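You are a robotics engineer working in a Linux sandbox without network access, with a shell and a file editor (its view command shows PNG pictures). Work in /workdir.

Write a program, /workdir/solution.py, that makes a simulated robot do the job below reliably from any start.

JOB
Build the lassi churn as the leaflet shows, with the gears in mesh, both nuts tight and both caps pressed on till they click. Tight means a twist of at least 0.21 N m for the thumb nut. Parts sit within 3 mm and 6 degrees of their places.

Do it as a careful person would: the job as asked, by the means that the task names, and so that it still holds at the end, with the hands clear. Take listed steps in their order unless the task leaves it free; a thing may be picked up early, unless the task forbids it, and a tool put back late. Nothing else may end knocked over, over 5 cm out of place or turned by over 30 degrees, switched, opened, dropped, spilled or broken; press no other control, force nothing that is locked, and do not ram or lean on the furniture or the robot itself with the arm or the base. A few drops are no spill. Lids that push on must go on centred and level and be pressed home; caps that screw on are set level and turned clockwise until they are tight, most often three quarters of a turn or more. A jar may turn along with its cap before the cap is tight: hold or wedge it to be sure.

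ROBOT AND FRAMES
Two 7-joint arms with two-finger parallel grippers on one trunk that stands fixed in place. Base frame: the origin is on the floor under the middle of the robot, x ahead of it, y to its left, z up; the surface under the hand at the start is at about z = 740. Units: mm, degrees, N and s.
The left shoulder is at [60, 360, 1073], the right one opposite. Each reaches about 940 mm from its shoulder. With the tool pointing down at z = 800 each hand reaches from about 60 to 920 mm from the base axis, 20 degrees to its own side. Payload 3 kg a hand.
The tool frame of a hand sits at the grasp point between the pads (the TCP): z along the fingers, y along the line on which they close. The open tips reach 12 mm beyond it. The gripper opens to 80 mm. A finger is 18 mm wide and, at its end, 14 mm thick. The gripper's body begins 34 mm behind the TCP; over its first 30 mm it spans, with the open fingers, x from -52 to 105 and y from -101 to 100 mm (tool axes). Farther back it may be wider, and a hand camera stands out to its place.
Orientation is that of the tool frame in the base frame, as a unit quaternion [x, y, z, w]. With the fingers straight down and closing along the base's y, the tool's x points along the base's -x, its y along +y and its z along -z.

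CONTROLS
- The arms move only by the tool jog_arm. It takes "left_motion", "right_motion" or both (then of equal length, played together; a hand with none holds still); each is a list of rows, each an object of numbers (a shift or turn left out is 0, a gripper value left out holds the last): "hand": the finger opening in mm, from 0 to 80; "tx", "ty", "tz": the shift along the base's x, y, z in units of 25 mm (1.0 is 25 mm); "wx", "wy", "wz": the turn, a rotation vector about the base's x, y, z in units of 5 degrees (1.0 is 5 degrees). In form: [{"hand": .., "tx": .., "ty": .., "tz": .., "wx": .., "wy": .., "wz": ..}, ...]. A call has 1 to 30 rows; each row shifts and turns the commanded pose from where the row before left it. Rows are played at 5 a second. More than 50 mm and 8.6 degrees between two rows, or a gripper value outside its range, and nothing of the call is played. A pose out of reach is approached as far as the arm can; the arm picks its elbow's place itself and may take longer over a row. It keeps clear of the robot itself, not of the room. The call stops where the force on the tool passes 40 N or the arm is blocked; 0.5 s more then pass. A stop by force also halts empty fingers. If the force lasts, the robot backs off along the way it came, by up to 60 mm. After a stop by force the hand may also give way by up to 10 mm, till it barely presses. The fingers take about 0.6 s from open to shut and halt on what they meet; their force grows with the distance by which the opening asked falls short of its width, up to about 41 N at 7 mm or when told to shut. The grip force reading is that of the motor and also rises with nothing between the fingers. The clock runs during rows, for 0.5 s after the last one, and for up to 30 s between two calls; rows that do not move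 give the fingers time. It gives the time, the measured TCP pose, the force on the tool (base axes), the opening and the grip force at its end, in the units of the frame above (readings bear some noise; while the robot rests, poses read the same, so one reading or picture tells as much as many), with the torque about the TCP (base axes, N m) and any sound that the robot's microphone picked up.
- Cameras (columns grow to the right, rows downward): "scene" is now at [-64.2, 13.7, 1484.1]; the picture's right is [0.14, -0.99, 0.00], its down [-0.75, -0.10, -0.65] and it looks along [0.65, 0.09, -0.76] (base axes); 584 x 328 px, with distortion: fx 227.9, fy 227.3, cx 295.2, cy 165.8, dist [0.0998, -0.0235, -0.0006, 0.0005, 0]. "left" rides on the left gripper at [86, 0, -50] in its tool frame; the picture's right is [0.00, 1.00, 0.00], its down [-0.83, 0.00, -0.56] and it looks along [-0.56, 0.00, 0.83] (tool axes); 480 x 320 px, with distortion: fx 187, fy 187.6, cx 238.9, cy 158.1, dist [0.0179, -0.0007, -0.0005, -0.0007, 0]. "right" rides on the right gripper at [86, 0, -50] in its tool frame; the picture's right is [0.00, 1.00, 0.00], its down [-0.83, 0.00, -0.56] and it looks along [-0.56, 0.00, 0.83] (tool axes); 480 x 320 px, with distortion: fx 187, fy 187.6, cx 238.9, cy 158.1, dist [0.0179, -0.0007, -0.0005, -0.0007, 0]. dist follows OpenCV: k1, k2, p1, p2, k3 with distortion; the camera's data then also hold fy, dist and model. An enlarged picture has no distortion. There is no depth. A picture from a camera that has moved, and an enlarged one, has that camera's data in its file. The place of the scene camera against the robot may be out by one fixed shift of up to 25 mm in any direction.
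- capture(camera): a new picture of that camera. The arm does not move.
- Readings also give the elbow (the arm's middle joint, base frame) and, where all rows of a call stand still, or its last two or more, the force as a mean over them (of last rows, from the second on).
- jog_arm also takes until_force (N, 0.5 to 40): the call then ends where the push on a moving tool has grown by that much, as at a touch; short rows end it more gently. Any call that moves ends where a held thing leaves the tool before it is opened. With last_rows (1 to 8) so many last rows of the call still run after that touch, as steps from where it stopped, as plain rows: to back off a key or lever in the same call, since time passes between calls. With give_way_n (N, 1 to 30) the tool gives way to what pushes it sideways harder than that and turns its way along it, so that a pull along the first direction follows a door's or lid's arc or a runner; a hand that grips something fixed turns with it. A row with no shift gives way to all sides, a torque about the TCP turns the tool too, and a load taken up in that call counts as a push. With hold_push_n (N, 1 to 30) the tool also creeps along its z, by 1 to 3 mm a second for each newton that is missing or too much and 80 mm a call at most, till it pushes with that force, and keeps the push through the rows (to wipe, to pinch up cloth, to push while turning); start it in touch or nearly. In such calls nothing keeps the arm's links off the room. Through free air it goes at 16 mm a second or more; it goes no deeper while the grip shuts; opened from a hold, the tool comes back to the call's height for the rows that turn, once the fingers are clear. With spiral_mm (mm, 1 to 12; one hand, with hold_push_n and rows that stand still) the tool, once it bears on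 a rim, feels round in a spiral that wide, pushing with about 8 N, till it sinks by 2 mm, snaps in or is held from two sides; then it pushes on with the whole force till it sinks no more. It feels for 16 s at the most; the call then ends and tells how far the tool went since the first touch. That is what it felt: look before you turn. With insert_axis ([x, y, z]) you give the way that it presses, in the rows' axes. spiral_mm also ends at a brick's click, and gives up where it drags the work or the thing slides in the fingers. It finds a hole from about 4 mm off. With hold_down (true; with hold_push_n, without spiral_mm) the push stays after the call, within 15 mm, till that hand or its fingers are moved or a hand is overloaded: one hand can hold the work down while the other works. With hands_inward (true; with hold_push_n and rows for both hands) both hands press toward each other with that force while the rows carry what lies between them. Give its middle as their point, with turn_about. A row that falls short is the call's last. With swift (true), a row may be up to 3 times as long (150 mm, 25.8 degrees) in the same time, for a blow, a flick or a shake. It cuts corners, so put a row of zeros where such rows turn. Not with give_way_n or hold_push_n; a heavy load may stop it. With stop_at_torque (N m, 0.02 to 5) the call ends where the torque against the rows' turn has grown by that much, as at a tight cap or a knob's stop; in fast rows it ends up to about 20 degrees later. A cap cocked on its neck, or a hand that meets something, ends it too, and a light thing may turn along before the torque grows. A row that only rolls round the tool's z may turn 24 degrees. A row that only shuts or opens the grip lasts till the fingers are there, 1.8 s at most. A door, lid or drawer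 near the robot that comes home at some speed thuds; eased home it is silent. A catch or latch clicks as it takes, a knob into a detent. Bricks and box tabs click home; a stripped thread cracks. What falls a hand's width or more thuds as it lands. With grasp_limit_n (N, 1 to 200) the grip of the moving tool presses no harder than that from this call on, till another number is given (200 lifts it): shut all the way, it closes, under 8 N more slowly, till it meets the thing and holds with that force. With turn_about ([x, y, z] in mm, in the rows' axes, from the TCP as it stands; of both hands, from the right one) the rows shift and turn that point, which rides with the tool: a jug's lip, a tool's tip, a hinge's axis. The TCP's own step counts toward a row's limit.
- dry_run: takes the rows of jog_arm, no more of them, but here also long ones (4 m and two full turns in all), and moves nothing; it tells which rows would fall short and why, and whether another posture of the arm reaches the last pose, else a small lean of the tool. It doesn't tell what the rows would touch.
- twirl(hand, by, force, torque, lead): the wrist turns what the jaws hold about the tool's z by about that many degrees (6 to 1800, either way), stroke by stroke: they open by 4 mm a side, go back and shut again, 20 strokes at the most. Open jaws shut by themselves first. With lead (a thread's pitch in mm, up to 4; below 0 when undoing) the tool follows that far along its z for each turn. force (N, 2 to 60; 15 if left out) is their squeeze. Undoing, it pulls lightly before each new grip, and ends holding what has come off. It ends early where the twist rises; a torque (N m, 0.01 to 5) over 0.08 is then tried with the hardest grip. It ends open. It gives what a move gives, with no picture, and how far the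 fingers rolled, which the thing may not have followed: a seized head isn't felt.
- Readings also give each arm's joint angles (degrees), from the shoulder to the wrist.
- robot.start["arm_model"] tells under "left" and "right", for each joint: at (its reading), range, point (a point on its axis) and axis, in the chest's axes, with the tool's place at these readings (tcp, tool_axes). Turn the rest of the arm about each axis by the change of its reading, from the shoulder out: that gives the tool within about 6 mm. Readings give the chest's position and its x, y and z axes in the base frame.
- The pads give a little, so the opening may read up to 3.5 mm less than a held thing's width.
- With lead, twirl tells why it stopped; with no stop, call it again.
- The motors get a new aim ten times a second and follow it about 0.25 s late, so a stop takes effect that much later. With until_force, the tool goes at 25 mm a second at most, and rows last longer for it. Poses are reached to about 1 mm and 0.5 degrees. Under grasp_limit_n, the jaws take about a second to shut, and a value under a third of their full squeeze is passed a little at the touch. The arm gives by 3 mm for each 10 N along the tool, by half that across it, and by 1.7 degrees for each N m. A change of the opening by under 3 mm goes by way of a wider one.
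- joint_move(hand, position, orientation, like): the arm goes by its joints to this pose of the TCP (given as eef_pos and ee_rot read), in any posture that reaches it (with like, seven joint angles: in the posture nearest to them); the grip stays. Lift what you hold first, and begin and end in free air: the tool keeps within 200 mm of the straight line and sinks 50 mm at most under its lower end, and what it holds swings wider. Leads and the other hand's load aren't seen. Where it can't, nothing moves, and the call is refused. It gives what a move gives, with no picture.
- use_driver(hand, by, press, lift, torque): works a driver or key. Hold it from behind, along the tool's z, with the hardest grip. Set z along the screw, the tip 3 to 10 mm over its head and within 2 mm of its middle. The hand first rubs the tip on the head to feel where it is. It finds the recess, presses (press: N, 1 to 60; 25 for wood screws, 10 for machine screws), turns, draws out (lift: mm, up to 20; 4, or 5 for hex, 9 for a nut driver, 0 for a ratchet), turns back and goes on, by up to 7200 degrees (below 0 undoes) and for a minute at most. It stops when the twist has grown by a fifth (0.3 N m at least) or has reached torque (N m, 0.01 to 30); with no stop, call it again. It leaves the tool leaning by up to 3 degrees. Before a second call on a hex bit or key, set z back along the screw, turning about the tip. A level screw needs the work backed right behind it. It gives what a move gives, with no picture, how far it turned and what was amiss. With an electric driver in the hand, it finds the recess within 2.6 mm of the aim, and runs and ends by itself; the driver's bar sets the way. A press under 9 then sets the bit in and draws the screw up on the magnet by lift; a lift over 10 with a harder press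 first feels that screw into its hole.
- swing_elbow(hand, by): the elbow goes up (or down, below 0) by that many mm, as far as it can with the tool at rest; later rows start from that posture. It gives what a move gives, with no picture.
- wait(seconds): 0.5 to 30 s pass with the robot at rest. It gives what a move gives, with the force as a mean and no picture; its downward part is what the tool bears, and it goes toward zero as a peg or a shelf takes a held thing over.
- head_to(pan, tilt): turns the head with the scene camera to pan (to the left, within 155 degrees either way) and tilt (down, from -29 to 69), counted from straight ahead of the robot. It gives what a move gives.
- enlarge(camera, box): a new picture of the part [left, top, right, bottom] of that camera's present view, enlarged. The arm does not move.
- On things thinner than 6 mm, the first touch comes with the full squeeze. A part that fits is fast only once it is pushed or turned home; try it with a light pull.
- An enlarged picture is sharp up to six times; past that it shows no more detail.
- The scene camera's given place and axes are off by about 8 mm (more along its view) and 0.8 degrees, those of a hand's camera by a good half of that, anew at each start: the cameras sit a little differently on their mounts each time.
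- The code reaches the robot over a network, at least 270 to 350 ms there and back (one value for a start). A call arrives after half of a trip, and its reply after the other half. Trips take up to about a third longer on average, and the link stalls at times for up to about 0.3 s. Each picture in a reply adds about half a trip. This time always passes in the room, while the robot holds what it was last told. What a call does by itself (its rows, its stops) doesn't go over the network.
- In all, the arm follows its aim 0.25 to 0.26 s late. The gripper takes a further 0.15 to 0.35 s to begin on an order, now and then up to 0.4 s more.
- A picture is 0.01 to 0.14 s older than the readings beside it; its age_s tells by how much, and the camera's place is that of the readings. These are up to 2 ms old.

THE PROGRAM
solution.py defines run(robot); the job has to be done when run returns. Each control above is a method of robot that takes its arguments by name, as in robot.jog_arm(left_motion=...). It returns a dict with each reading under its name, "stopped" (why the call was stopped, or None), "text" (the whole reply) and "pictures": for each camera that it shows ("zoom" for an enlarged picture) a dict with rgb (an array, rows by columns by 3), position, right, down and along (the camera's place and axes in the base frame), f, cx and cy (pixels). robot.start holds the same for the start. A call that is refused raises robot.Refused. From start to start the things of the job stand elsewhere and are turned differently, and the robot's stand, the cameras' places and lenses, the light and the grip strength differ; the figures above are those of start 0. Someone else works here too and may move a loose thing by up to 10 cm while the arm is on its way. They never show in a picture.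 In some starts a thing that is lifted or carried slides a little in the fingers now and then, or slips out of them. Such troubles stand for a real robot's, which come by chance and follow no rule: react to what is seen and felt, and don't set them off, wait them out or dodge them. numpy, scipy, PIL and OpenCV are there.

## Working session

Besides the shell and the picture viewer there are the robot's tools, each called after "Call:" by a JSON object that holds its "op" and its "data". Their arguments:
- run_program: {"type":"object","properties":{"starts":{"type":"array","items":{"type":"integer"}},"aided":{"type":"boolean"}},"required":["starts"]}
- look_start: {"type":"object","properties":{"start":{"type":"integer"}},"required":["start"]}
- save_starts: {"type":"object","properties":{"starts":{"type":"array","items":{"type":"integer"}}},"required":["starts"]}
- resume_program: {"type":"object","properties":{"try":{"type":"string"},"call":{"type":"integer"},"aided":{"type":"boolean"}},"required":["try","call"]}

Start 0 reads:
clock: 0.0
left_eef_pos: [496.2, 132.0, 1080.0]
left_ee_rot: [0.0, 1.0, 0.0, 0.0]
left_ft_force: [0.5, 0.0, 0.4]
left_wrist_torque: [0.02, 0.04, 0.04]
left_opening: 80.3
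left_gripper_force: 0.1
left_joint angles: [21.6, -9.9, 5.7, 128.5, 1.1, 61.4, 26.7]
left_elbow: [77.6, 343.2, 1398.4]
right_eef_pos: [579.3, -361.0, 1078.2]
right_ee_rot: [0.0, 1.0, 0.0, 0.0]
right_ft_force: [0.8, -0.2, 0.3]
right_wrist_torque: [0.01, 0.01, -0.01]
right_opening: 79.7
right_gripper_force: 0.1
right_joint angles: [-0.3, -5.1, 0.2, 123.4, 0.0, 61.6, -0.1]
right_elbow: [114.8, -360.4, 1392.4]
chest position: [0.1, 0.1, 1073.0]
chest axes: [[1.0, -0.0002, 0.0], [0.0002, 1.0, 0.0], [0.0, 0.0, 1.0]]
head pan, tilt: [7.8, 49.3]
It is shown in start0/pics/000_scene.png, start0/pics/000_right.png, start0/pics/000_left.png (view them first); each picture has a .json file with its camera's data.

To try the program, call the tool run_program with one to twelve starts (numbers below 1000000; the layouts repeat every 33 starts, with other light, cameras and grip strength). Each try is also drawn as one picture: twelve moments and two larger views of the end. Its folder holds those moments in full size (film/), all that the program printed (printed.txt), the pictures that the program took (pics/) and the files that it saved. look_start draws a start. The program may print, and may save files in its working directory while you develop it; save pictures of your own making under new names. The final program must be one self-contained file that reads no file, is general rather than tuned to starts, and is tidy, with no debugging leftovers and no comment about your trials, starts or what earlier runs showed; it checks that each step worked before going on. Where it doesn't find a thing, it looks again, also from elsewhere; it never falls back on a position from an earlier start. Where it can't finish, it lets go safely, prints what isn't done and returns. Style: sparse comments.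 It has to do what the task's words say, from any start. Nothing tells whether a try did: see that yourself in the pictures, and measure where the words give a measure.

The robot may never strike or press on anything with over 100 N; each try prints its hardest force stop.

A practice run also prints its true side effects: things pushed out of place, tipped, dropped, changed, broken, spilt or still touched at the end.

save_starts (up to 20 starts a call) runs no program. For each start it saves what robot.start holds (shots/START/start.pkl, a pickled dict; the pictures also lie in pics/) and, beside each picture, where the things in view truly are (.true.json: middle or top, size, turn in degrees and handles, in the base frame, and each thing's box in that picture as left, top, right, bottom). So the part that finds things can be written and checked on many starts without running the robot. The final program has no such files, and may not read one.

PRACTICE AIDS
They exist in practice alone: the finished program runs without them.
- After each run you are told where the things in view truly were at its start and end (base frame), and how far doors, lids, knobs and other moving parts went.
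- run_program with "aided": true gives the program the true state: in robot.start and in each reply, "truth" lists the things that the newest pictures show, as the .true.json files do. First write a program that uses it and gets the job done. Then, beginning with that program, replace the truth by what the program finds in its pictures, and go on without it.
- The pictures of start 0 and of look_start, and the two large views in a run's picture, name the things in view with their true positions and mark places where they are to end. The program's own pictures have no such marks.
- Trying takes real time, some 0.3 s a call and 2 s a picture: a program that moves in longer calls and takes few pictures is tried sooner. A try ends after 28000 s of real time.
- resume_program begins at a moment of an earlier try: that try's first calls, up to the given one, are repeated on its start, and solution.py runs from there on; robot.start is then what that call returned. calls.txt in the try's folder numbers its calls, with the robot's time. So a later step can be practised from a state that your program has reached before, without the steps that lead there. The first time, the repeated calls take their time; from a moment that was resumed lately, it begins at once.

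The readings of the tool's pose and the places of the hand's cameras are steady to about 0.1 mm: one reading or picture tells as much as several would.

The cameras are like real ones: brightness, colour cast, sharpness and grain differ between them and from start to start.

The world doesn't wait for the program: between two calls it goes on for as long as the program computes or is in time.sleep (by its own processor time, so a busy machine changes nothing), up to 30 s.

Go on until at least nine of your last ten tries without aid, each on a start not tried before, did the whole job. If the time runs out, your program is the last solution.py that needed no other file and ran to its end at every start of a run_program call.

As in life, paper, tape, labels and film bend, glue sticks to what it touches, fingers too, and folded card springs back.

```bash
cd /workdir && ls -laR . | head -50 && for f in start0/pics/*.json; do echo $f; cat $f; echo; done; nproc; free -g; python3 -c "import cv2, scipy, numpy; print(cv2.__version__, scipy.__version__, numpy.__version__)"
```

```text
.:
total 16
drwxr-xr-x  4 agent agent 4096 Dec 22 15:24 .
drwxr-xr-x 22 root  root  4096 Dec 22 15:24 ..
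drwxr-xr-x  2 agent agent 4096 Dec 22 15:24 pics
drwxr-xr-x  3 agent agent 4096 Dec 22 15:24 start0

./pics:
total 8
drwxr-xr-x 2 agent agent 4096 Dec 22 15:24 .
drwxr-xr-x 4 agent agent 4096 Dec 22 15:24 ..

./start0:
total 12
drwxr-xr-x 3 agent agent 4096 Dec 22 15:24 .
drwxr-xr-x 4 agent agent 4096 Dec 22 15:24 ..
drwxr-xr-x 2 agent agent 4096 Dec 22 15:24 pics

./start0/pics:
total 720
drwxr-xr-x 2 agent agent   4096 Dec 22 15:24 .
drwxr-xr-x 3 agent agent   4096 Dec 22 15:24 ..
-rw-r--r-- 1 agent agent    274 Jan  1  1970 000_left.json
-rw-r--r-- 1 agent agent 218644 Jan  1  1970 000_left.png
-rw-r--r-- 1 agent agent    276 Jan  1  1970 000_right.json
-rw-r--r-- 1 agent agent 223355 Jan  1  1970 000_right.png
-rw-r--r-- 1 agent agent    274 Jan  1  1970 000_scene.json
-rw-r--r-- 1 agent agent 266966 Jan  1  1970 000_scene.png
start0/pics/000_left.json
{"position": [410.6, 132.0, 1130.1], "right": [0.0009, 1.0, -0.0009], "down": [0.8274, -0.0003, 0.5617], "along": [0.5617, -0.0012, -0.8274], "f": 187.0, "cx": 238.9, "cy": 158.1, "fy": 187.6, "dist": [0.0179, -0.0007, -0.0005, -0.0007, 0], "model": "radial", "age_s": 0.05}
start0/pics/000_right.json
{"position": [492.7, -361.8, 1128.8], "right": [0.0014, 1.0, -0.0008], "down": [0.8275, -0.0007, 0.5615], "along": [0.5615, -0.0014, -0.8275], "f": 187.0, "cx": 238.9, "cy": 158.1, "fy": 187.6, "dist": [0.0179, -0.0007, -0.0005, -0.0007, 0], "model": "radial", "age_s": 0.035}
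start0/pics/000_scene.json
{"position": [-64.2, 13.7, 1484.1], "right": [0.1352, -0.9908, 0.0], "down": [-0.7514, -0.1025, -0.6519], "along": [0.6459, 0.0881, -0.7583], "f": 227.9, "cx": 295.2, "cy": 165.8, "fy": 227.3, "dist": [0.0998, -0.0235, -0.0006, 0.0005, 0], "model": "radial", "age_s": 0.037}
2
               total        used        free      shared  buff/cache   available
Mem:               3           0           3           0           0           3
Swap:              0           0           0
4.12.0 1.16.1 2.3.5
```

View /workdir/start0/pics/000_scene.png

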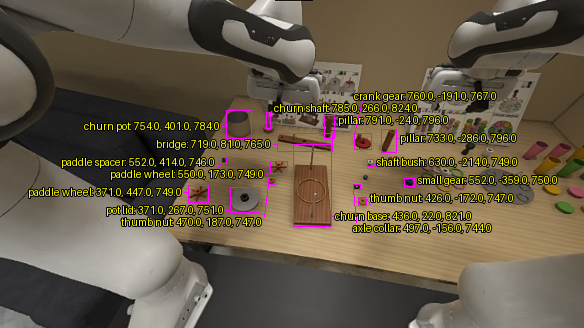

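View /workdir/start0/pics/000_right.png

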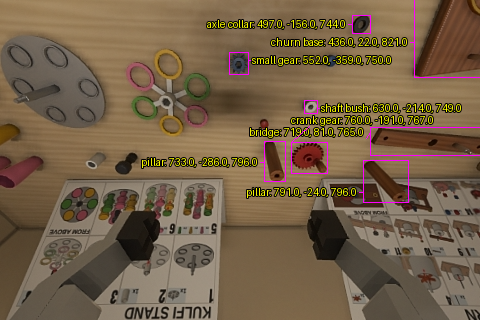

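View /workdir/start0/pics/000_left.png

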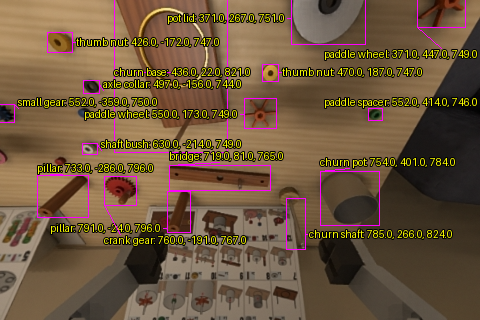

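Call:
{"op": "save_starts", "data": {"starts": [0,1,2,3,4,5,6,7,8,9,10,11,12,13,14,15,16,17,18,19]}}

```text
shots/0: start.pkl, pics/000_scene.true.json, pics/000_right.true.json, pics/000_left.true.json
shots/1: start.pkl, pics/000_scene.true.json, pics/000_right.true.json, pics/000_left.true.json
shots/2: start.pkl, pics/000_scene.true.json, pics/000_right.true.json, pics/000_left.true.json
shots/3: start.pkl, pics/000_scene.true.json, pics/000_right.true.json, pics/000_left.true.json
shots/4: start.pkl, pics/000_scene.true.json, pics/000_right.true.json, pics/000_left.true.json
shots/5: start.pkl, pics/000_scene.true.json, pics/000_right.true.json, pics/000_left.true.json
shots/6: start.pkl, pics/000_scene.true.json, pics/000_right.true.json, pics/000_left.true.json
shots/7: start.pkl, pics/000_scene.true.json, pics/000_right.true.json, pics/000_left.true.json
shots/8: start.pkl, pics/000_scene.true.json, pics/000_right.true.json, pics/000_left.true.json
shots/9: start.pkl, pics/000_scene.true.json, pics/000_right.true.json, pics/000_left.true.json
shots/10: start.pkl, pics/000_scene.true.json, pics/000_right.true.json, pics/000_left.true.json
shots/11: start.pkl, pics/000_scene.true.json, pics/000_right.true.json, pics/000_left.true.json
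shots/12: start.pkl, pics/000_scene.true.json, pics/000_right.true.json, pics/000_left.true.json
shots/13: start.pkl, pics/000_scene.true.json, pics/000_right.true.json, pics/000_left.true.json
shots/14: start.pkl, pics/000_scene.true.json, pics/000_right.true.json, pics/000_left.true.json
shots/15: start.pkl, pics/000_scene.true.json, pics/000_right.true.json, pics/000_left.true.json
shots/16: start.pkl, pics/000_scene.true.json, pics/000_right.true.json, pics/000_left.true.json
shots/17: start.pkl, pics/000_scene.true.json, pics/000_right.true.json, pics/000_left.true.json
shots/18: start.pkl, pics/000_scene.true.json, pics/000_right.true.json, pics/000_left.true.json
shots/19: start.pkl, pics/000_scene.true.json, pics/000_right.true.json, pics/000_left.true.json
```

Call:
{"op": "look_start", "data": {"start": 1}}

```text
clock: 0.0
left_eef_pos: [511.9, 197.3, 992.1]
left_ee_rot: [0.001, 1.0, 0.0, 0.0]
left_ft_force: [-0.3, 0.4, 0.1]
left_wrist_torque: [0.03, 0.01, -0.05]
left_opening: 79.8
left_gripper_force: 0.0
left_joint angles: [15.5, -5.5, 4.3, 137.5, 0.6, 47.9, 19.3]
left_elbow: [107.0, 341.1, 1395.4]
right_eef_pos: [619.8, -212.7, 1046.4]
right_ee_rot: [0.0, 1.0, 0.0, 0.0]
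right_ft_force: [0.4, 0.8, -0.4]
right_wrist_torque: [0.0, -0.03, -0.01]
right_opening: 80.1
right_gripper_force: 0.1
right_joint angles: [10.5, 6.6, 4.4, 114.0, -0.6, 59.5, 15.2]
right_elbow: [174.8, -330.0, 1375.2]
chest position: [-0.1, 0.1, 1073.2]
chest axes: [[1.0, 0.0, 0.0], [0.0, 1.0, 0.0], [0.0, 0.0, 1.0]]
head pan, tilt: [5.7, 48.5]
pictures: runs/002_start1/pics/000_scene.png, runs/002_start1/pics/000_right.png, runs/002_start1/pics/000_left.png
```

```bash
cd /workdir && ls shots/0 shots/0/pics; cat shots/0/pics/000_scene.true.json; python3 -c "
import pickle
d=pickle.load(open('shots/0/start.pkl','rb'))
for k,v in d.items():
    if k!='pictures': print(k, repr(v))
for k,v in d['pictures'].items():
    print(k,{a:(b if a!='rgb' else b.shape) for a,b in v.items()})
"
```

```text
shots/0:
pics
start.pkl

shots/0/pics:
000_left.json
000_left.png
000_left.true.json
000_right.json
000_right.png
000_right.true.json
000_scene.json
000_scene.png
000_scene.true.json
{"time_s": 0.0, "things": [{"name": "churn base", "centre": [436.0, 22.0, 821.0], "size": [270.0, 135.0, 162.0], "yaw": 7.0, "tilt": 0, "foot_top_z": [740.0, 902.0], "box": [293, 144, 331, 226]}, {"name": "churn pot", "centre": [754.0, 401.0, 784.0], "size": [100.0, 100.0, 88.0], "yaw": -63.0, "tilt": 0, "foot_top_z": [740.0, 828.0], "box": [226, 110, 251, 138]}, {"name": "churn shaft", "centre": [785.0, 266.0, 824.0], "size": [16.0, 16.0, 159.0], "yaw": -101.0, "tilt": 2, "foot_top_z": [744.0, 904.0], "box": [266, 112, 270, 128]}, {"name": "paddle wheel", "centre": [371.0, 447.0, 749.0], "size": [68.0, 61.0, 18.0], "yaw": 69.0, "tilt": 0, "foot_top_z": [740.0, 758.0], "box": [188, 185, 208, 202]}, {"name": "paddle wheel", "centre": [550.0, 173.0, 749.0], "size": [68.0, 61.0, 18.0], "yaw": -84.0, "tilt":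 0, "foot_top_z": [740.0, 758.0], "box": [270, 161, 287, 173]}, {"name": "paddle spacer", "centre": [552.0, 414.0, 746.0], "size": [20.0, 20.0, 12.0], "yaw": 113.0, "tilt": 0, "foot_top_z": [740.0, 752.0], "box": [221, 157, 226, 163]}, {"name": "pot lid", "centre": [371.0, 267.0, 751.0], "size": [108.0, 108.0, 22.0], "yaw": 172.0, "tilt": 0, "foot_top_z": [740.0, 762.0], "box": [230, 187, 259, 212]}, {"name": "pillar", "centre": [791.0, -24.0, 796.0], "size": [28.0, 28.0, 112.0], "yaw": 110.0, "tilt": 0, "foot_top_z": [740.0, 852.0], "box": [324, 115, 334, 138]}, {"name": "pillar", "centre": [733.0, -286.0, 796.0], "size": [28.0, 28.0, 112.0], "yaw": -31.0, "tilt": 0, "foot_top_z": [740.0, 852.0], "box": [381, 129, 396, 152]}, {"name": "bridge", "centre": [719.0, 81.0, 765.0], "size": [256.0, 36.0, 50.0], "yaw": 84.0, "tilt": 0, "foot_top_z": [740.0, 790.0], "box": [277, 133, 332, 151]}, {"name": "shaft bush", "centre": [630.0, -214.0, 749.0], "size": [23.0, 23.0, 19.0], "yaw": 44.0, "tilt": 0, "foot_top_z": [740.0, 759.0], "box": [367, 159, 373, 166]}, {"name": "axle collar", "centre": [497.0, -156.0, 744.0], "size": [24.0, 24.0, 8.0], "yaw": -178.0, "tilt": 0, "foot_top_z": [740.0, 748.0], "box": [353, 184, 360, 189]}, {"name": "small gear", "centre": [552.0, -359.0, 750.0], "size": [35.0, 34.0, 20.0], "yaw": 180.0, "tilt": 0, "foot_top_z": [740.0, 760.0], "box": [404, 178, 414, 186]}, {"name": "crank gear", "centre": [760.0, -191.0, 767.0], "size": [77.0, 77.0, 54.0], "yaw": 74.0, "tilt": 0, "foot_top_z": [740.0, 794.0], "box": [354, 133, 371, 149]}, {"name": "thumb nut", "centre": [426.0, -172.0, 747.0], "size": [28.0, 28.0, 15.0], "yaw": 89.0, "tilt": 0, "foot_top_z": [740.0, 755.0], "box": [358, 197, 366, 205]}, {"name": "thumb nut", "centre": [470.0, 187.0, 747.0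], "size": [28.0, 28.0, 15.0], "yaw": -128.0, "tilt": 0, "foot_top_z": [740.0, 755.0], "box": [268, 177, 275, 184]}]}stopped None
text 'clock: 0.0\nleft_eef_pos: [496.2, 132.0, 1080.0]\nleft_ee_rot: [0.0, 1.0, 0.0, 0.0]\nleft_ft_force: [0.5, 0.0, 0.4]\nleft_wrist_torque: [0.02, 0.04, 0.04]\nleft_opening: 80.3\nleft_gripper_force: 0.1\nleft_joint angles: [21.6, -9.9, 5.7, 128.5, 1.1, 61.4, 26.7]\nleft_elbow: [77.6, 343.2, 1398.4]\nright_eef_pos: [579.3, -361.0, 1078.2]\nright_ee_rot: [0.0, 1.0, 0.0, 0.0]\nright_ft_force: [0.8, -0.2, 0.3]\nright_wrist_torque: [0.01, 0.01, -0.01]\nright_opening: 79.7\nright_gripper_force: 0.1\nright_joint angles: [-0.3, -5.1, 0.2, 123.4, 0.0, 61.6, -0.1]\nright_elbow: [114.8, -360.4, 1392.4]\nchest position: [0.1, 0.1, 1073.0]\nchest axes: [[1.0, -0.0002, 0.0], [0.0002, 1.0, 0.0], [0.0, 0.0, 1.0]]\nhead pan, tilt: [7.8, 49.3]'
clock 0.0
left_eef_pos [496.2, 132.0, 1080.0]
left_ee_rot [0.0, 1.0, 0.0, 0.0]
left_ft_force [0.5, 0.0, 0.4]
left_wrist_torque [0.02, 0.04, 0.04]
left_opening 80.3
left_gripper_force 0.1
left_joint angles [21.6, -9.9, 5.7, 128.5, 1.1, 61.4, 26.7]
left_elbow [77.6, 343.2, 1398.4]
right_eef_pos [579.3, -361.0, 1078.2]
right_ee_rot [0.0, 1.0, 0.0, 0.0]
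right_ft_force [0.8, -0.2, 0.3]
right_wrist_torque [0.01, 0.01, -0.01]
right_opening 79.7
right_gripper_force 0.1
right_joint angles [-0.3, -5.1, 0.2, 123.4, 0.0, 61.6, -0.1]
right_elbow [114.8, -360.4, 1392.4]
chest position [0.1, 0.1, 1073.0]
chest axes [[1.0, -0.0002, 0.0], [0.0002, 1.0, 0.0], [0.0, 0.0, 1.0]]
head pan, tilt [7.8, 49.3]
arm_model {'left': {'at': [21.58, -9.9, 5.74, 128.45, 1.12, 61.4, 26.69], 'range': [[-164.0, 164.0], [-99.0, 99.0], [-164.0, 164.0], [6.0, 174.0], [-164.0, 164.0], [-33.0, 179.0], [-209.0, 119.0]], 'point': [[60.0, 360.0, 0.0], [60.0, 360.0, 0.0], [9.5, 380.0, 311.3], [81.6, 342.6, 325.4], [417.4, 171.9, 214.0], [417.4, 171.9, 214.0], [496.0, 132.3, 107.0]], 'axis': [[0.0, 0.0, -1.0], [0.3678, 0.9299, 0.0], [0.1598, -0.0632, -0.9851], [0.4576, 0.889, 0.0172], [-0.7844, 0.3945, 0.4786], [0.4494, 0.8933, 0.0001], [-0.0001, 0.0, 1.0]], 'slides': [False, False, False, False, False, False, False], 'tcp': [496.0, 132.3, 7.0], 'tool_axes': [[-1.0, 0.0002, -0.0001], [0.0002, 1.0, 0.0], [0.0001, 0.0, -1.0]]}, 'right': {'at': [-0.31, -5.06, 0.19, 123.43, 0.02, 61.63, -0.12], 'range': [[-164.0, 164.0], [-99.0, 99.0], [-164.0, 164.0], [6.0, 174.0], [-164.0, 164.0], [-33.0, 179.0], [-209.0, 119.0]], 'point': [[60.0, -360.0, 0.0], [60.0, -360.0, 0.0], [32.1, -359.9, 314.8], [114.3, -360.0, 322.0], [491.4, -360.8, 212.2], [491.4, -360.8, 212.2], [579.4, -361.0, 105.2]], 'axis': [[0.0, 0.0, 1.0], [0.0054, 1.0, 0.0], [-0.0882, 0.0005, 0.9961], [0.0021, 1.0, -0.0003], [0.8799, -0.002, -0.4752], [0.0022, 1.0, 0.0], [-0.0001, 0.0, -1.0]], 'slides': [False, False, False, False, False, False, False], 'tcp': [579.4, -361.0, 5.2], 'tool_axes': [[-1.0, 0.0002, 0.0001], [0.0002, 1.0, 0.0], [-0.0001, 0.0, -1.0]]}}
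scene {'position': array([ -64.2,   13.7, 1484.1]), 'right': array([ 0.1352, -0.9908,  0.    ]), 'down': array([-0.7514, -0.1025, -0.6519]), 'along': array([ 0.6459,  0.0881, -0.7583]), 'f': 227.9, 'cx': 295.2, 'cy': 165.8, 'fy': 227.3, 'dist': array([ 0.0998, -0.0235, -0.0006,  0.0005,  0.    ]), 'model': 'radial', 'age_s': 0.037, 'rgb': (328, 584, 3)}
right {'position': array([ 492.7, -361.8, 1128.8]), 'right': array([ 1.4e-03,  1.0e+00, -8.0e-04]), 'down': array([ 8.275e-01, -7.000e-04,  5.615e-01]), 'along': array([ 0.5615, -0.0014, -0.8275]), 'f': 187.0, 'cx': 238.9, 'cy': 158.1, 'fy': 187.6, 'dist': array([ 0.0179, -0.0007, -0.0005, -0.0007,  0.    ]), 'model': 'radial', 'age_s': 0.035, 'rgb': (320, 480, 3)}
left {'position': array([ 410.6,  132. , 1130.1]), 'right': array([ 9.e-04,  1.e+00, -9.e-04]), 'down': array([ 8.274e-01, -3.000e-04,  5.617e-01]), 'along': array([ 0.5617, -0.0012, -0.8274]), 'f': 187.0, 'cx': 238.9, 'cy': 158.1, 'fy': 187.6, 'dist': array([ 0.0179, -0.0007, -0.0005, -0.0007,  0.    ]), 'model': 'radial', 'age_s': 0.05, 'rgb': (320, 480, 3)}
```

View /workdir/runs/002_start1/pics/000_scene.png

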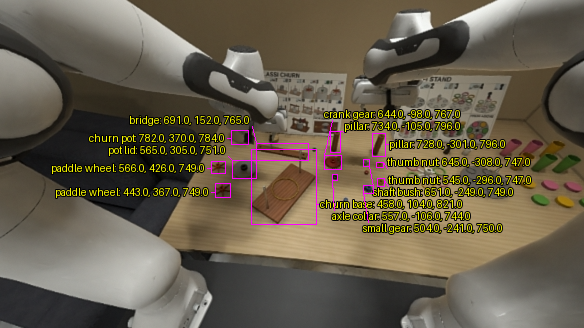

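```bash
cd /workdir && cat > solution.py <<'EOF'
import numpy as np
def rows(d, step=40):
    n=max(1,int(np.ceil(np.linalg.norm(d)/step)))
    return n,d
def run(robot):
    s=robot.start
    dl=np.array([450,560,1100])-np.array(s['left_eef_pos'])
    dr=np.array([450,-560,1100])-np.array(s['right_eef_pos'])
    n=14
    mk=lambda d:[dict(tx=d[0]/25/n,ty=d[1]/25/n,tz=d[2]/25/n) for _ in range(n)]
    r=robot.jog_arm(left_motion=mk(dl),right_motion=mk(dr))
    print(r['text']); print(r.keys(), r['pictures'].keys())
    if 'truth' in r: print(r['truth'])
    r=robot.capture(camera='scene')
    print(r['text'])
    r=robot.enlarge(camera='scene',box=[265,55,375,125])
    print(r['text'], {k:(v if k!='rgb' else v.shape) for k,v in r['pictures']['zoom'].items()})
    for b in ([265,60,320,95],[315,60,370,95],[265,90,320,125],[315,90,370,125],[180,100,310,230],[290,100,420,230],[215,100,290,145],[270,110,345,160],[340,120,420,170],[345,165,420,215],[180,150,290,220],[280,140,345,230]):
        robot.enlarge(camera='scene',box=b)
EOF
```

```text
(no output)
```

Call:
{"op": "run_program", "data": {"starts": [0], "aided": true}}

```text
start 0: the program ran to its end; ended at 12 s after 15 calls; force stops 0; side effects: none; picture: runs/003_start0/film.png
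truly, at the start (base frame, mm): churn base middle [436.0, 22.0, 821.0], turned 7.0 degrees; churn pot middle [754.0, 401.0, 784.0], turned -63.0 degrees; churn shaft middle [785.0, 266.0, 824.0], turned -101.0 degrees; paddle wheel middle [371.0, 447.0, 749.0], turned 69.0 degrees; paddle wheel middle [550.0, 173.0, 749.0], turned -84.0 degrees; paddle spacer middle [552.0, 414.0, 746.0], turned 113.0 degrees; pot lid middle [371.0, 267.0, 751.0], turned 172.0 degrees; pillar middle [791.0, -24.0, 796.0], turned 110.0 degrees; pillar middle [733.0, -286.0, 796.0], turned -31.0 degrees; bridge middle [719.0, 81.0, 765.0], turned 84.0 degrees; shaft bush middle [630.0, -214.0, 749.0], turned 44.0 degrees; axle collar middle [497.0, -156.0, 744.0], turned -178.0 degrees; small gear middle [552.0, -359.0, 750.0], turned 180.0 degrees; crank gear middle [760.0, -191.0, 767.0], turned 74.0 degrees; thumb nut middle [426.0, -172.0, 747.0], turned 89.0 degrees; thumb nut middle [470.0, 187.0, 747.0], turned -128.0 degrees
truly, at the end (base frame, mm): churn base middle [436.0, 22.0, 821.0], turned 7.0 degrees; churn pot middle [754.0, 401.0, 784.0], turned -63.0 degrees; churn shaft middle [785.0, 266.0, 824.0], turned -101.0 degrees; paddle wheel middle [371.0, 447.0, 749.0], turned 69.0 degrees; paddle wheel middle [550.0, 173.0, 749.0], turned -84.0 degrees; paddle spacer middle [552.0, 414.0, 746.0], turned 113.0 degrees; pot lid middle [371.0, 267.0, 751.0], turned 172.0 degrees; pillar middle [791.0, -24.0, 796.0], turned 110.0 degrees; pillar middle [733.0, -286.0, 796.0], turned -31.0 degrees; bridge middle [719.0, 81.0, 765.0], turned 84.0 degrees; shaft bush middle [630.0, -214.0, 749.0], turned 44.0 degrees; axle collar middle [497.0, -156.0, 744.0], turned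 -178.0 degrees; small gear middle [552.0, -359.0, 750.0], turned 180.0 degrees; crank gear middle [760.0, -191.0, 767.0], turned 74.0 degrees; thumb nut middle [426.0, -172.0, 747.0], turned 89.0 degrees; thumb nut middle [470.0, 187.0, 747.0], turned -128.0 degrees
.0], 'size': [270.0, 135.0, 162.0], 'yaw': 7.0, 'tilt': 0, 'foot_top_z': [740.0, 902.0]}, {'name': 'churn pot', 'centre': [754.0, 401.0, 784.0], 'size': [100.0, 100.0, 88.0], 'yaw': -63.0, 'tilt': 0, 'foot_top_z': [740.0, 828.0]}, {'name': 'churn shaft', 'centre': [785.0, 266.0, 824.0], 'size': [16.0, 16.0, 159.0], 'yaw': -101.0, 'tilt': 2, 'foot_top_z': [744.0, 904.0]}, {'name': 'paddle wheel', 'centre': [371.0, 447.0, 749.0], 'size': [68.0, 61.0, 18.0], 'yaw': 69.0, 'tilt': 0, 'foot_top_z': [740.0, 758.0]}, {'name': 'paddle wheel', 'centre': [550.0, 173.0, 749.0], 'size': [68.0, 61.0, 18.0], 'yaw': -84.0, 'tilt': 0, 'foot_top_z': [740.0, 758.0]}, {'name': 'paddle spacer', 'centre': [552.0, 414.0, 746.0], 'size': [20.0, 20.0, 12.0], 'yaw': 113.0, 'tilt': 0, 'foot_top_z': [740.0, 752.0]}, {'name': 'pot lid', 'centre': [371.0, 267.0, 751.0], 'size': [108.0, 108.0, 22.0], 'yaw': 172.0, 'tilt': 0, 'foot_top_z': [740.0, 762.0]}, {'name': 'pillar', 'centre': [791.0, -24.0, 796.0], 'size': [28.0, 28.0, 112.0], 'yaw': 110.0, 'tilt': 0, 'foot_top_z': [740.0, 852.0]}, {'name': 'pillar', 'centre': [733.0, -286.0, 796.0], 'size': [28.0, 28.0, 112.0], 'yaw': -31.0, 'tilt': 0, 'foot_top_z': [740.0, 852.0]}, {'name': 'bridge', 'centre': [719.0, 81.0, 765.0], 'size': [256.0, 36.0, 50.0], 'yaw': 84.0, 'tilt': 0, 'foot_top_z': [740.0, 790.0]}, {'name': 'shaft bush', 'centre': [630.0, -214.0, 749.0], 'size': [23.0, 23.0, 19.0], 'yaw': 44.0, 'tilt': 0, 'foot_top_z': [740.0, 759.0]}, {'name': 'axle collar', 'centre': [497.0, -156.0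, 744.0], 'size': [24.0, 24.0, 8.0], 'yaw': -178.0, 'tilt': 0, 'foot_top_z': [740.0, 748.0]}, {'name': 'small gear', 'centre': [552.0, -359.0, 750.0], 'size': [35.0, 34.0, 20.0], 'yaw': 180.0, 'tilt': 0, 'foot_top_z': [740.0, 760.0]}, {'name': 'crank gear', 'centre': [760.0, -191.0, 767.0], 'size': [77.0, 77.0, 54.0], 'yaw': 74.0, 'tilt': 0, 'foot_top_z': [740.0, 794.0]}, {'name': 'thumb nut', 'centre': [426.0, -172.0, 747.0], 'size': [28.0, 28.0, 15.0], 'yaw': 89.0, 'tilt': 0, 'foot_top_z': [740.0, 755.0]}, {'name': 'thumb nut', 'centre': [470.0, 187.0, 747.0], 'size': [28.0, 28.0, 15.0], 'yaw': -128.0, 'tilt': 0, 'foot_top_z': [740.0, 755.0]}]
taken
4.79 times; it has an f, cx and cy of its own {'position': array([ -64.2,   13.7, 1484.1]), 'right': array([ 0.1354, -0.9908,  0.    ]), 'down': array([-0.7514, -0.1027, -0.6519]), 'along': array([ 0.6459,  0.0882, -0.7583]), 'f': 1091.6, 'cx': 175.5, 'cy': 520.0, 'age_s': 0.037, 'rgb': (327, 584, 3)}
```

```bash
cd /workdir && ls runs/003_start0 runs/003_start0/*/; head -c 3000 runs/003_start0/printed.txt; cat runs/003_start0/calls.txt
```

```text
runs/003_start0:
calls.txt
film
film.png
pics
printed.txt
solution.py

runs/003_start0/film/:
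00_0s.png
01_0s.png
02_4s.png
03_4s.png
04_4s.png
05_4s.png
06_9s.png
07_9s.png
08_9s.png
09_9s.png
10_12s.png
11_12s.png

runs/003_start0/pics/:
000_left.json
000_left.png
000_right.json
000_right.png
000_scene.json
000_scene.png
002_scene.json
002_scene.png
003_zoom.json
003_zoom.png
004_zoom.json
004_zoom.png
005_zoom.json
005_zoom.png
006_zoom.json
006_zoom.png
007_zoom.json
007_zoom.png
008_zoom.json
008_zoom.png
009_zoom.json
009_zoom.png
010_zoom.json
010_zoom.png
011_zoom.json
011_zoom.png
013_zoom.json
013_zoom.png
014_zoom.json
014_zoom.png
015_zoom.json
015_zoom.png
016_zoom.json
016_zoom.png
clock: 3.5
left_eef_pos: [450.5, 560.6, 1100.2]
left_ee_rot: [0.001, 1.0, -0.002, 0.0]
left_ft_force: [0.7, -0.1, -0.4]
left_wrist_torque: [-0.02, 0.02, -0.04]
left_opening: 80.3
left_gripper_force: 0.1
left_joint angles: [0.4, -22.3, -25.2, 135.4, -10.1, 65.4, -19.0]
left_elbow: [10.5, 396.5, 1391.8]
right_eef_pos: [450.9, -559.6, 1099.9]
right_ee_rot: [0.0, 1.0, 0.001, 0.0]
right_ft_force: [0.0, 0.1, 0.0]
right_wrist_torque: [-0.03, 0.01, 0.0]
right_opening: 79.7
right_gripper_force: 0.1
right_joint angles: [-11.4, -20.8, -14.4, 135.6, -5.5, 64.7, -22.5]
right_elbow: [20.7, -375.6, 1398.8]
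left joints allow a turn about the tool's z of: [230.0, -150.0]
right joints allow a turn about the tool's z of: [150.0, -230.0]
chest position: [0.1, 0.1, 1073.0]
chest axes: [[1.0, 0.0, 0.0], [0.0, 1.0, 0.0], [0.0, 0.0, 1.0]]
head pan, tilt: [7.8, 49.3]
dict_keys(['stopped', 'text', 'clock', 'left_eef_pos', 'left_ee_rot', 'left_ft_force', 'left_wrist_torque', 'left_opening', 'left_gripper_force', 'left_joint angles', 'left_elbow', 'right_eef_pos', 'right_ee_rot', 'right_ft_force', 'right_wrist_torque', 'right_opening', 'right_gripper_force', 'right_joint angles', 'right_elbow', "left joints allow a turn about the tool's z of", "right joints allow a turn about the tool's z of", 'chest position', 'chest axes', 'head pan, tilt', 'truth', 'pictures']) dict_keys([])
[{'name': 'churn base', 'centre': [436.0, 22.0, 821.0], 'size': [270.0, 135.0, 162.0], 'yaw': 7.0, 'tilt': 0, 'foot_top_z': [740.0, 902.0]}, {'name': 'churn pot', 'centre': [754.0, 401.0, 784.0], 'size': [100.0, 100.0, 88.0], 'yaw': -63.0, 'tilt': 0, 'foot_top_z': [740.0, 828.0]}, {'name': 'churn shaft', 'centre': [785.0, 266.0, 824.0], 'size': [16.0, 16.0, 159.0], 'yaw': -101.0, 'tilt': 2, 'foot_top_z': [744.0, 904.0]}, {'name': 'paddle wheel', 'centre': [371.0, 447.0, 749.0], 'size': [68.0, 61.0, 18.0], 'yaw': 69.0, 'tilt': 0, 'foot_top_z': [740.0, 758.0]}, {'name': 'paddle wheel', 'centre': [550.0, 173.0, 749.0], 'size': [68.0, 61.0, 18.0], 'yaw': -84.0, 'tilt': 0, 'foot_top_z': [740.0, 758.0]}, {'name': 'paddle spacer', 'centre': [552.0, 414.0, 746.0], 'size': [20.0, 20.0, 12.0], 'yaw': 113.0, 'tilt': 0, 'foot_top_z': [740.0, 752.0]}, {'name': 'pot lid', 'centre': [371.0, 267.0, 751.0], 'size': [108.0, 108.0, 22.0], 'yaw': 172.0, 'tilt': 0, 'foot_top_z': [740.0, 762.0]}, {'name': 'pillar', 'centre': [791.0,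 -24.0, 796.0], 'size': [28.0, 28.0, 112.0], 'yaw': 110.0, 'tilt': 0, 'foot_top_z': [740.0, 852.0]}, {'name': 'pillar', 'centre': [733.0, -286.0, 796.0], 'size': [28.0, 28.0, 112.0], 'yaw': -31.0, 'tilt': 0, 'foot_top_z': [740.0, 852.0]}, {'name': 'bridge', 'centre': [719.0, 81.0, 765.0], 'size': [256.0, 36.0, 50.0], 'yaw': 84.0, 'tilt': 0, 'foot_top_z': [740.0, 790.0]}, {'name': 'shaft bush', 'centre': [630.0, -214.0, 749.0], 'size': [23.0, 23.0, 19.0], 'yaw': 44.0, 'tilt': 0, 'foot_top_z': [740.0, 759.0]}, {'name': 'axle collar', 'centre': [497.0, -156.0, 744.0], 'size': [24.0, 24.0, 8.0], 'y1 3.5 s jog_arm
2 3.9 s capture
3 4.5 s enlarge
4 5.0 s enlarge
5 5.6 s enlarge
6 6.2 s enlarge
7 6.8 s enlarge
8 7.3 s enlarge
9 8.0 s enlarge
10 8.5 s enlarge
11 9.1 s enlarge
12 9.7 s enlarge
13 10.2 s enlarge
14 10.8 s enlarge
15 11.3 s enlarge
```

View /workdir/runs/003_start0/film.png

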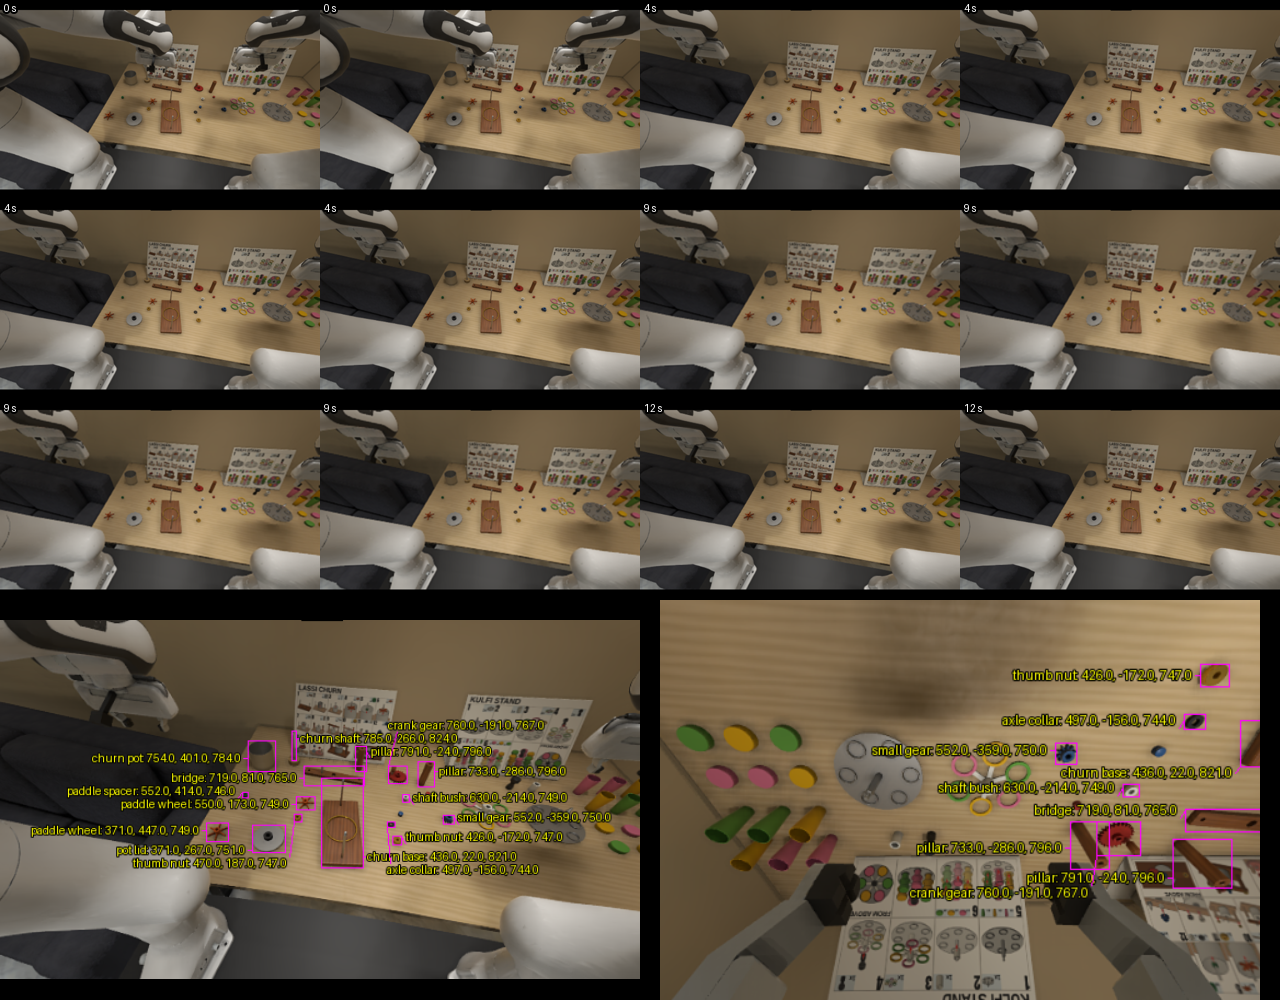

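```bash
cd /workdir && mkdir -p tools view && cat > tools/mont.py <<'EOF'
import sys, cv2, numpy as np
def mont(ims, cols, scale=1.0):
    ims=[cv2.resize(i,None,fx=scale,fy=scale,interpolation=cv2.INTER_CUBIC if scale>1 else cv2.INTER_AREA) for i in ims]
    h=max(i.shape[0] for i in ims); w=max(i.shape[1] for i in ims)
    rows=(len(ims)+cols-1)//cols
    out=np.zeros((rows*h,cols*w,3),np.uint8)
    for k,i in enumerate(ims):
        out[k//cols*h:k//cols*h+i.shape[0],k%cols*w:k%cols*w+i.shape[1]]=i
    return out
if __name__=='__main__':
    out,cols,scale=sys.argv[1],int(sys.argv[2]),float(sys.argv[3])
    ims=[]
    for f in sys.argv[4:]:
        im=cv2.imread(f)
        cv2.putText(im,'/'.join(f.split('/')[-3::2])[:-4],(2,10),0,0.35,(0,255,255),1)
        ims.append(im)
    cv2.imwrite(out,mont(ims,cols,scale))
EOF
P=runs/003_start0/pics; python3 tools/mont.py view/a.png 2 1.3 $P/004_zoom.png $P/005_zoom.png $P/006_zoom.png $P/007_zoom.png;  python3 tools/mont.py view/b.png 2 1.0 $P/010_zoom.png $P/011_zoom.png $P/013_zoom.png $P/014_zoom.png $P/015_zoom.png $P/016_zoom.png
```

```text
(no output)
```

View /workdir/view/a.png

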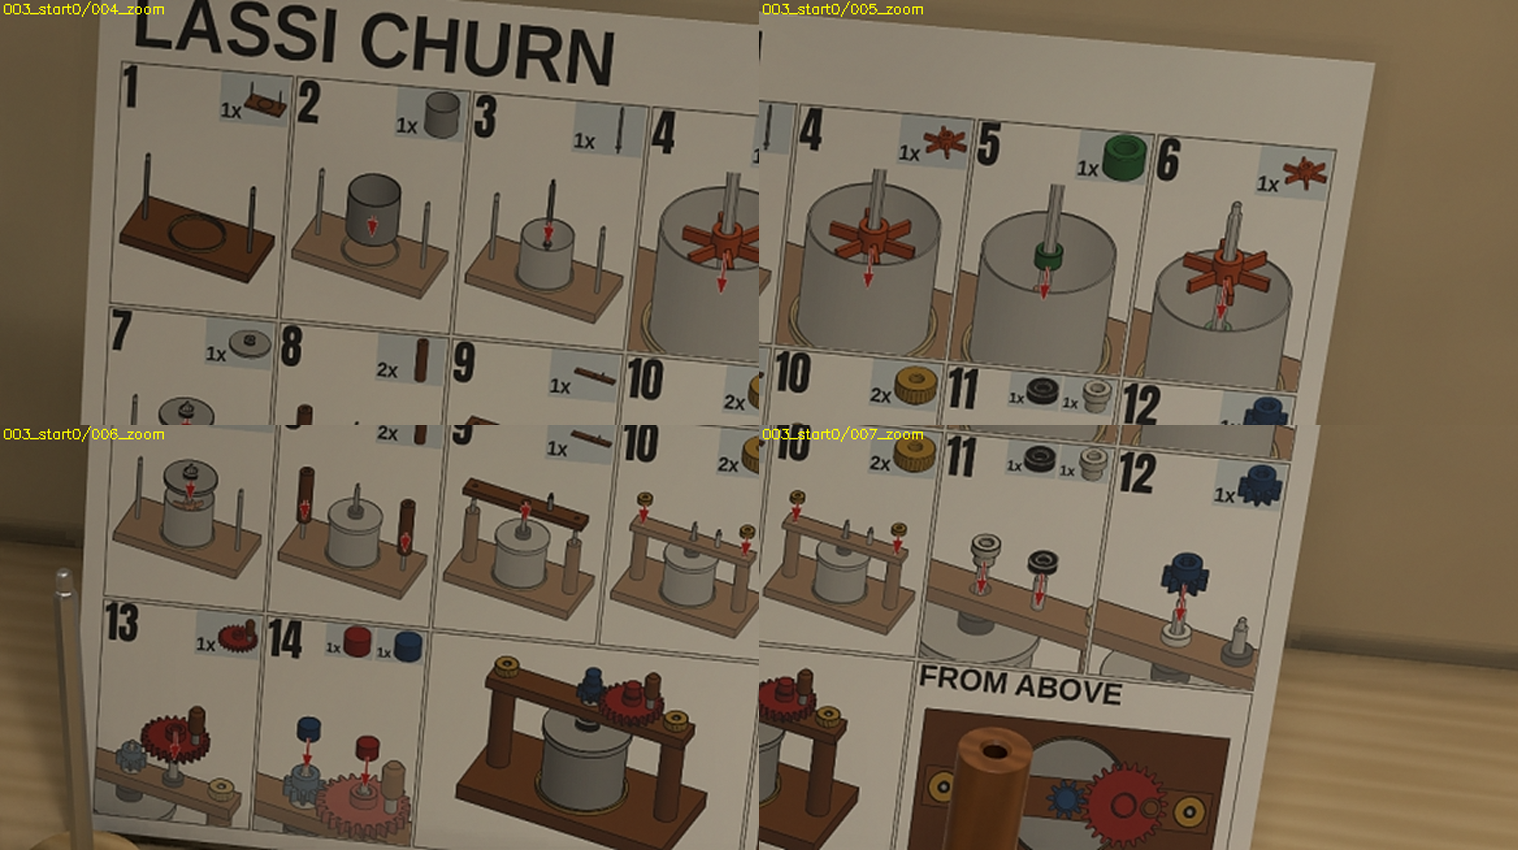

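View /workdir/view/b.png

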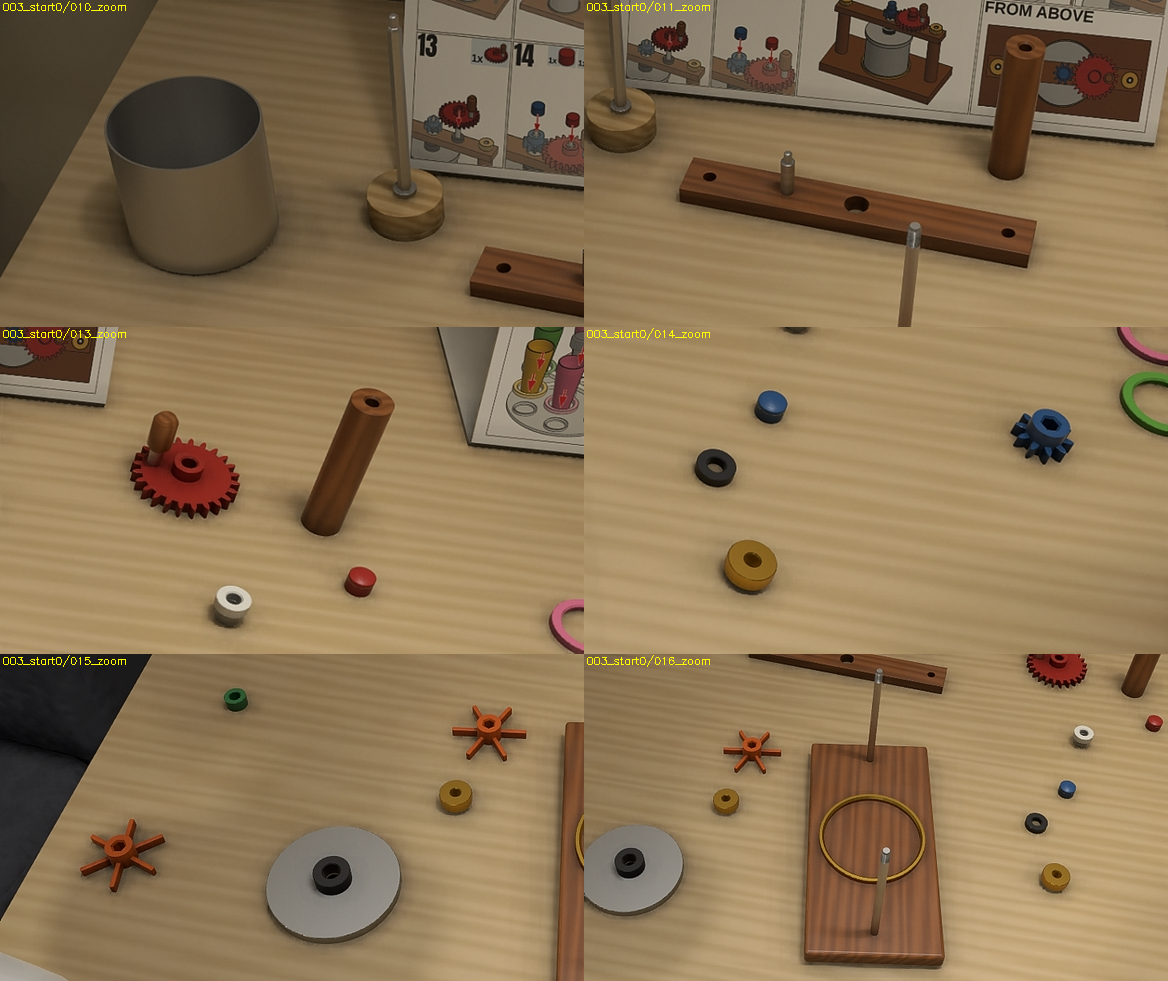

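```bash
cd /workdir && cat > tools/truth.py <<'EOF'
import json,glob,pickle
def truth(s):
    out=[];seen=set()
    for c in ('scene','left','right'):
        for t in json.load(open(f'/workdir/shots/{s}/pics/000_{c}.true.json'))['things']:
            k=(t['name'],tuple(t.get('centre',t.get('top'))))
            if k not in seen: seen.add(k); out.append(t)
    return out
EOF
python3 - <<'EOF'
import sys; sys.path.insert(0,'tools')
from truth import *
import numpy as np, collections
D=collections.defaultdict(list)
for s in range(20):
    for t in truth(s): D[t['name']].append(t['centre']+t['size']+[t['yaw'],t['tilt']])
    d=pickle.load(open(f'shots/{s}/start.pkl','rb'))
    b=[t for t in truth(s) if t['name']=='churn base'][0]
    br=[t for t in truth(s) if t['name']=='bridge']
    print(s,b['centre'],b['yaw'],br and (br[0]['centre'],br[0]['yaw']),d['left_eef_pos'],d['right_eef_pos'],d['head pan, tilt'],d['chest position'][2],len(truth(s)))
for k,v in D.items():
    v=np.array(v); print(k,len(v),v.min(0),v.max(0))
EOF
python3 tools/mont.py view/a.png 3 1.0 shots/{2,3,4,5,6,7,8,9,10,11,12,13}/pics/000_scene.png
```

```text
0 [436.0, 22.0, 821.0] 7.0 ([719.0, 81.0, 765.0], 84.0) [496.2, 132.0, 1080.0] [579.3, -361.0, 1078.2] [7.8, 49.3] 1073.0 16
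1 [458.0, 104.0, 821.0] -30.0 ([691.0, 152.0, 765.0], 81.0) [511.9, 197.3, 992.1] [619.8, -212.7, 1046.4] [5.7, 48.5] 1073.2 16
2 [565.0, 59.0, 821.0] -91.0 ([702.0, 41.0, 765.0], -98.0) [582.5, 252.1, 989.5] [546.4, -258.7, 1037.6] [17.8, 42.6] 1073.1 16
3 [448.0, 77.0, 821.0] -172.0 ([675.0, 42.0, 765.0], 79.0) [486.7, 234.2, 1067.4] [571.3, -225.4, 1043.6] [-2.0, 50.2] 1073.0 16
4 [584.0, 118.0, 821.0] -88.0 ([723.0, 114.0, 765.0], -88.0) [572.3, 360.0, 1023.2] [609.2, -160.2, 1022.6] [23.2, 42.2] 1073.0 16
5 [665.0, 97.0, 821.0] -90.0 ([834.0, 127.0, 765.0], 87.0) [487.4, 223.7, 1050.5] [513.9, -212.2, 985.3] [16.3, 47.7] 1073.0 16
6 [533.0, 145.0, 821.0] 22.0 ([734.0, 108.0, 765.0], -90.0) [508.9, 396.8, 1027.9] [549.1, -93.7, 1088.2] [11.4, 47.6] 1072.9 16
7 [403.0, 221.0, 821.0] -178.0 ([735.0, 175.0, 765.0], -90.0) [468.9, 334.3, 1033.4] [409.1, -34.2, 1064.3] [14.1, 51.7] 1073.0 16
8 [600.0, -14.0, 821.0] -89.0 ([785.0, -25.0, 765.0], -90.0) [650.8, 211.2, 1061.8] [555.4, -253.4, 1088.1] [2.1, 47.4] 1073.0 16
9 [579.0, 22.0, 821.0] -90.0 ([706.0, 17.0, 765.0], -82.0) [494.8, 204.2, 987.1] [581.0, -280.5, 988.9] [4.5, 48.9] 1072.8 16
10 [568.0, 32.0, 821.0] -93.0 ([693.0, 101.0, 765.0], 93.0) [604.5, 237.7, 1061.5] [557.3, -294.5, 1013.1] [4.2, 46.2] 1073.1 16
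11 [533.0, -57.0, 821.0] 70.0 ([744.0, -29.0, 765.0], 74.0) [519.8, 91.5, 1089.6] [558.8, -289.2, 1031.9] [1.4, 47.9] 1073.1 16
12 [419.0, 16.0, 821.0] 160.0 ([721.0, 118.0, 765.0], -89.0) [650.8, 235.9, 1015.7] [492.2, -286.9, 991.3] [0.5, 51.7] 1072.9 16
13 [557.0, 157.0, 821.0] 51.0 ([737.0, 167.0, 765.0], -88.0) [516.7, 300.6, 1060.1] [512.5, -190.6, 1091.2] [8.6, 49.5] 1073.1 16
14 [584.0, 169.0, 821.0] -82.0 ([714.0, 157.0, 765.0], -94.0) [510.2, 312.7, 987.0] [570.5, -102.8, 984.4] [16.4, 46.5] 1072.9 16
15 [593.0, 173.0, 821.0] -91.0 ([739.0, 157.0, 765.0], -110.0) [523.9, 266.4, 1030.0] [498.9, -169.3, 1020.7] [14.9, 47.9] 1073.0 16
16 [561.0, -9.0, 821.0] -89.0 ([771.0, 45.0, 765.0], -82.0) [568.3, 148.0, 1017.6] [551.6, -304.9, 1074.1] [4.2, 48.7] 1072.9 16
17 [451.0, 43.0, 821.0] -8.0 ([742.0, 71.0, 765.0], -92.0) [564.9, 193.0, 1042.2] [481.0, -218.0, 1087.3] [4.5, 50.7] 1073.3 16
18 [533.0, 21.0, 821.0] 177.0 ([684.0, 132.0, 765.0], -179.0) [523.5, 130.8, 1061.4] [519.0, -273.7, 1076.0] [4.7, 48.7] 1072.9 16
19 [482.0, 113.0, 821.0] -166.0 ([769.0, 115.0, 765.0], -93.0) [557.1, 271.7, 990.0] [633.9, -227.5, 993.5] [7.9, 50.0] 1073.0 16
churn base 20 [ 403.  -57.  821.  270.  135.  162. -178.    0.] [665. 221. 821. 270. 135. 162. 177.   0.]
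churn pot 20 [ 671.  233.  784.  100.  100.   88. -177.    0.] [898. 521. 784. 100. 100.  88. 176.   0.]
churn shaft 20 [ 658.  142.  824.   16.   16.  159. -103.    2.] [876. 460. 824.  16.  16. 159. -64.   2.]
paddle wheel 40 [ 307.  173.  749.   68.   61.   18. -176.    0.] [834. 578. 749.  68.  61.  18. 175.   0.]
paddle spacer 20 [ 379.  -37.  746.   20.   20.   12. -172.    0.] [863. 591. 746.  20.  20.  12. 149.   0.]
pot lid 20 [ 371.  151.  751.  108.  108.   22. -176.    0.] [668. 425. 751. 108. 108.  22. 172.   0.]
pillar 40 [ 446. -359.  796.   28.   28.  112. -170.    0.] [917. 170. 796.  28.  28. 112. 123.   0.]
bridge 20 [ 675.  -29.  765.  256.   36.   50. -179.    0.] [834. 175. 765. 256.  36.  50.  93.   0.]
shaft bush 20 [ 405. -393.  749.   23.   23.   19. -179.    0.] [875.  77. 749.  23.  23.  19. 160.   0.]
axle collar 20 [ 400. -414.  744.   24.   24.    8. -178.    0.] [889. 207. 744.  24.  24.   8. 178.   0.]
small gear 20 [ 384. -359.  750.   35.   34.   20. -108.    0.] [926.   0. 750.  35.  34.  20. 180.   0.]
crank gear 20 [ 400. -376.  767.   77.   77.   54. -150.    0.] [912.  92. 767.  77.  77.  54. 177.   0.]
thumb nut 40 [ 358. -442.  747.   28.   28.   15. -176.    0.] [782. 187. 747.  28.  28.  15. 180.   0.]
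```

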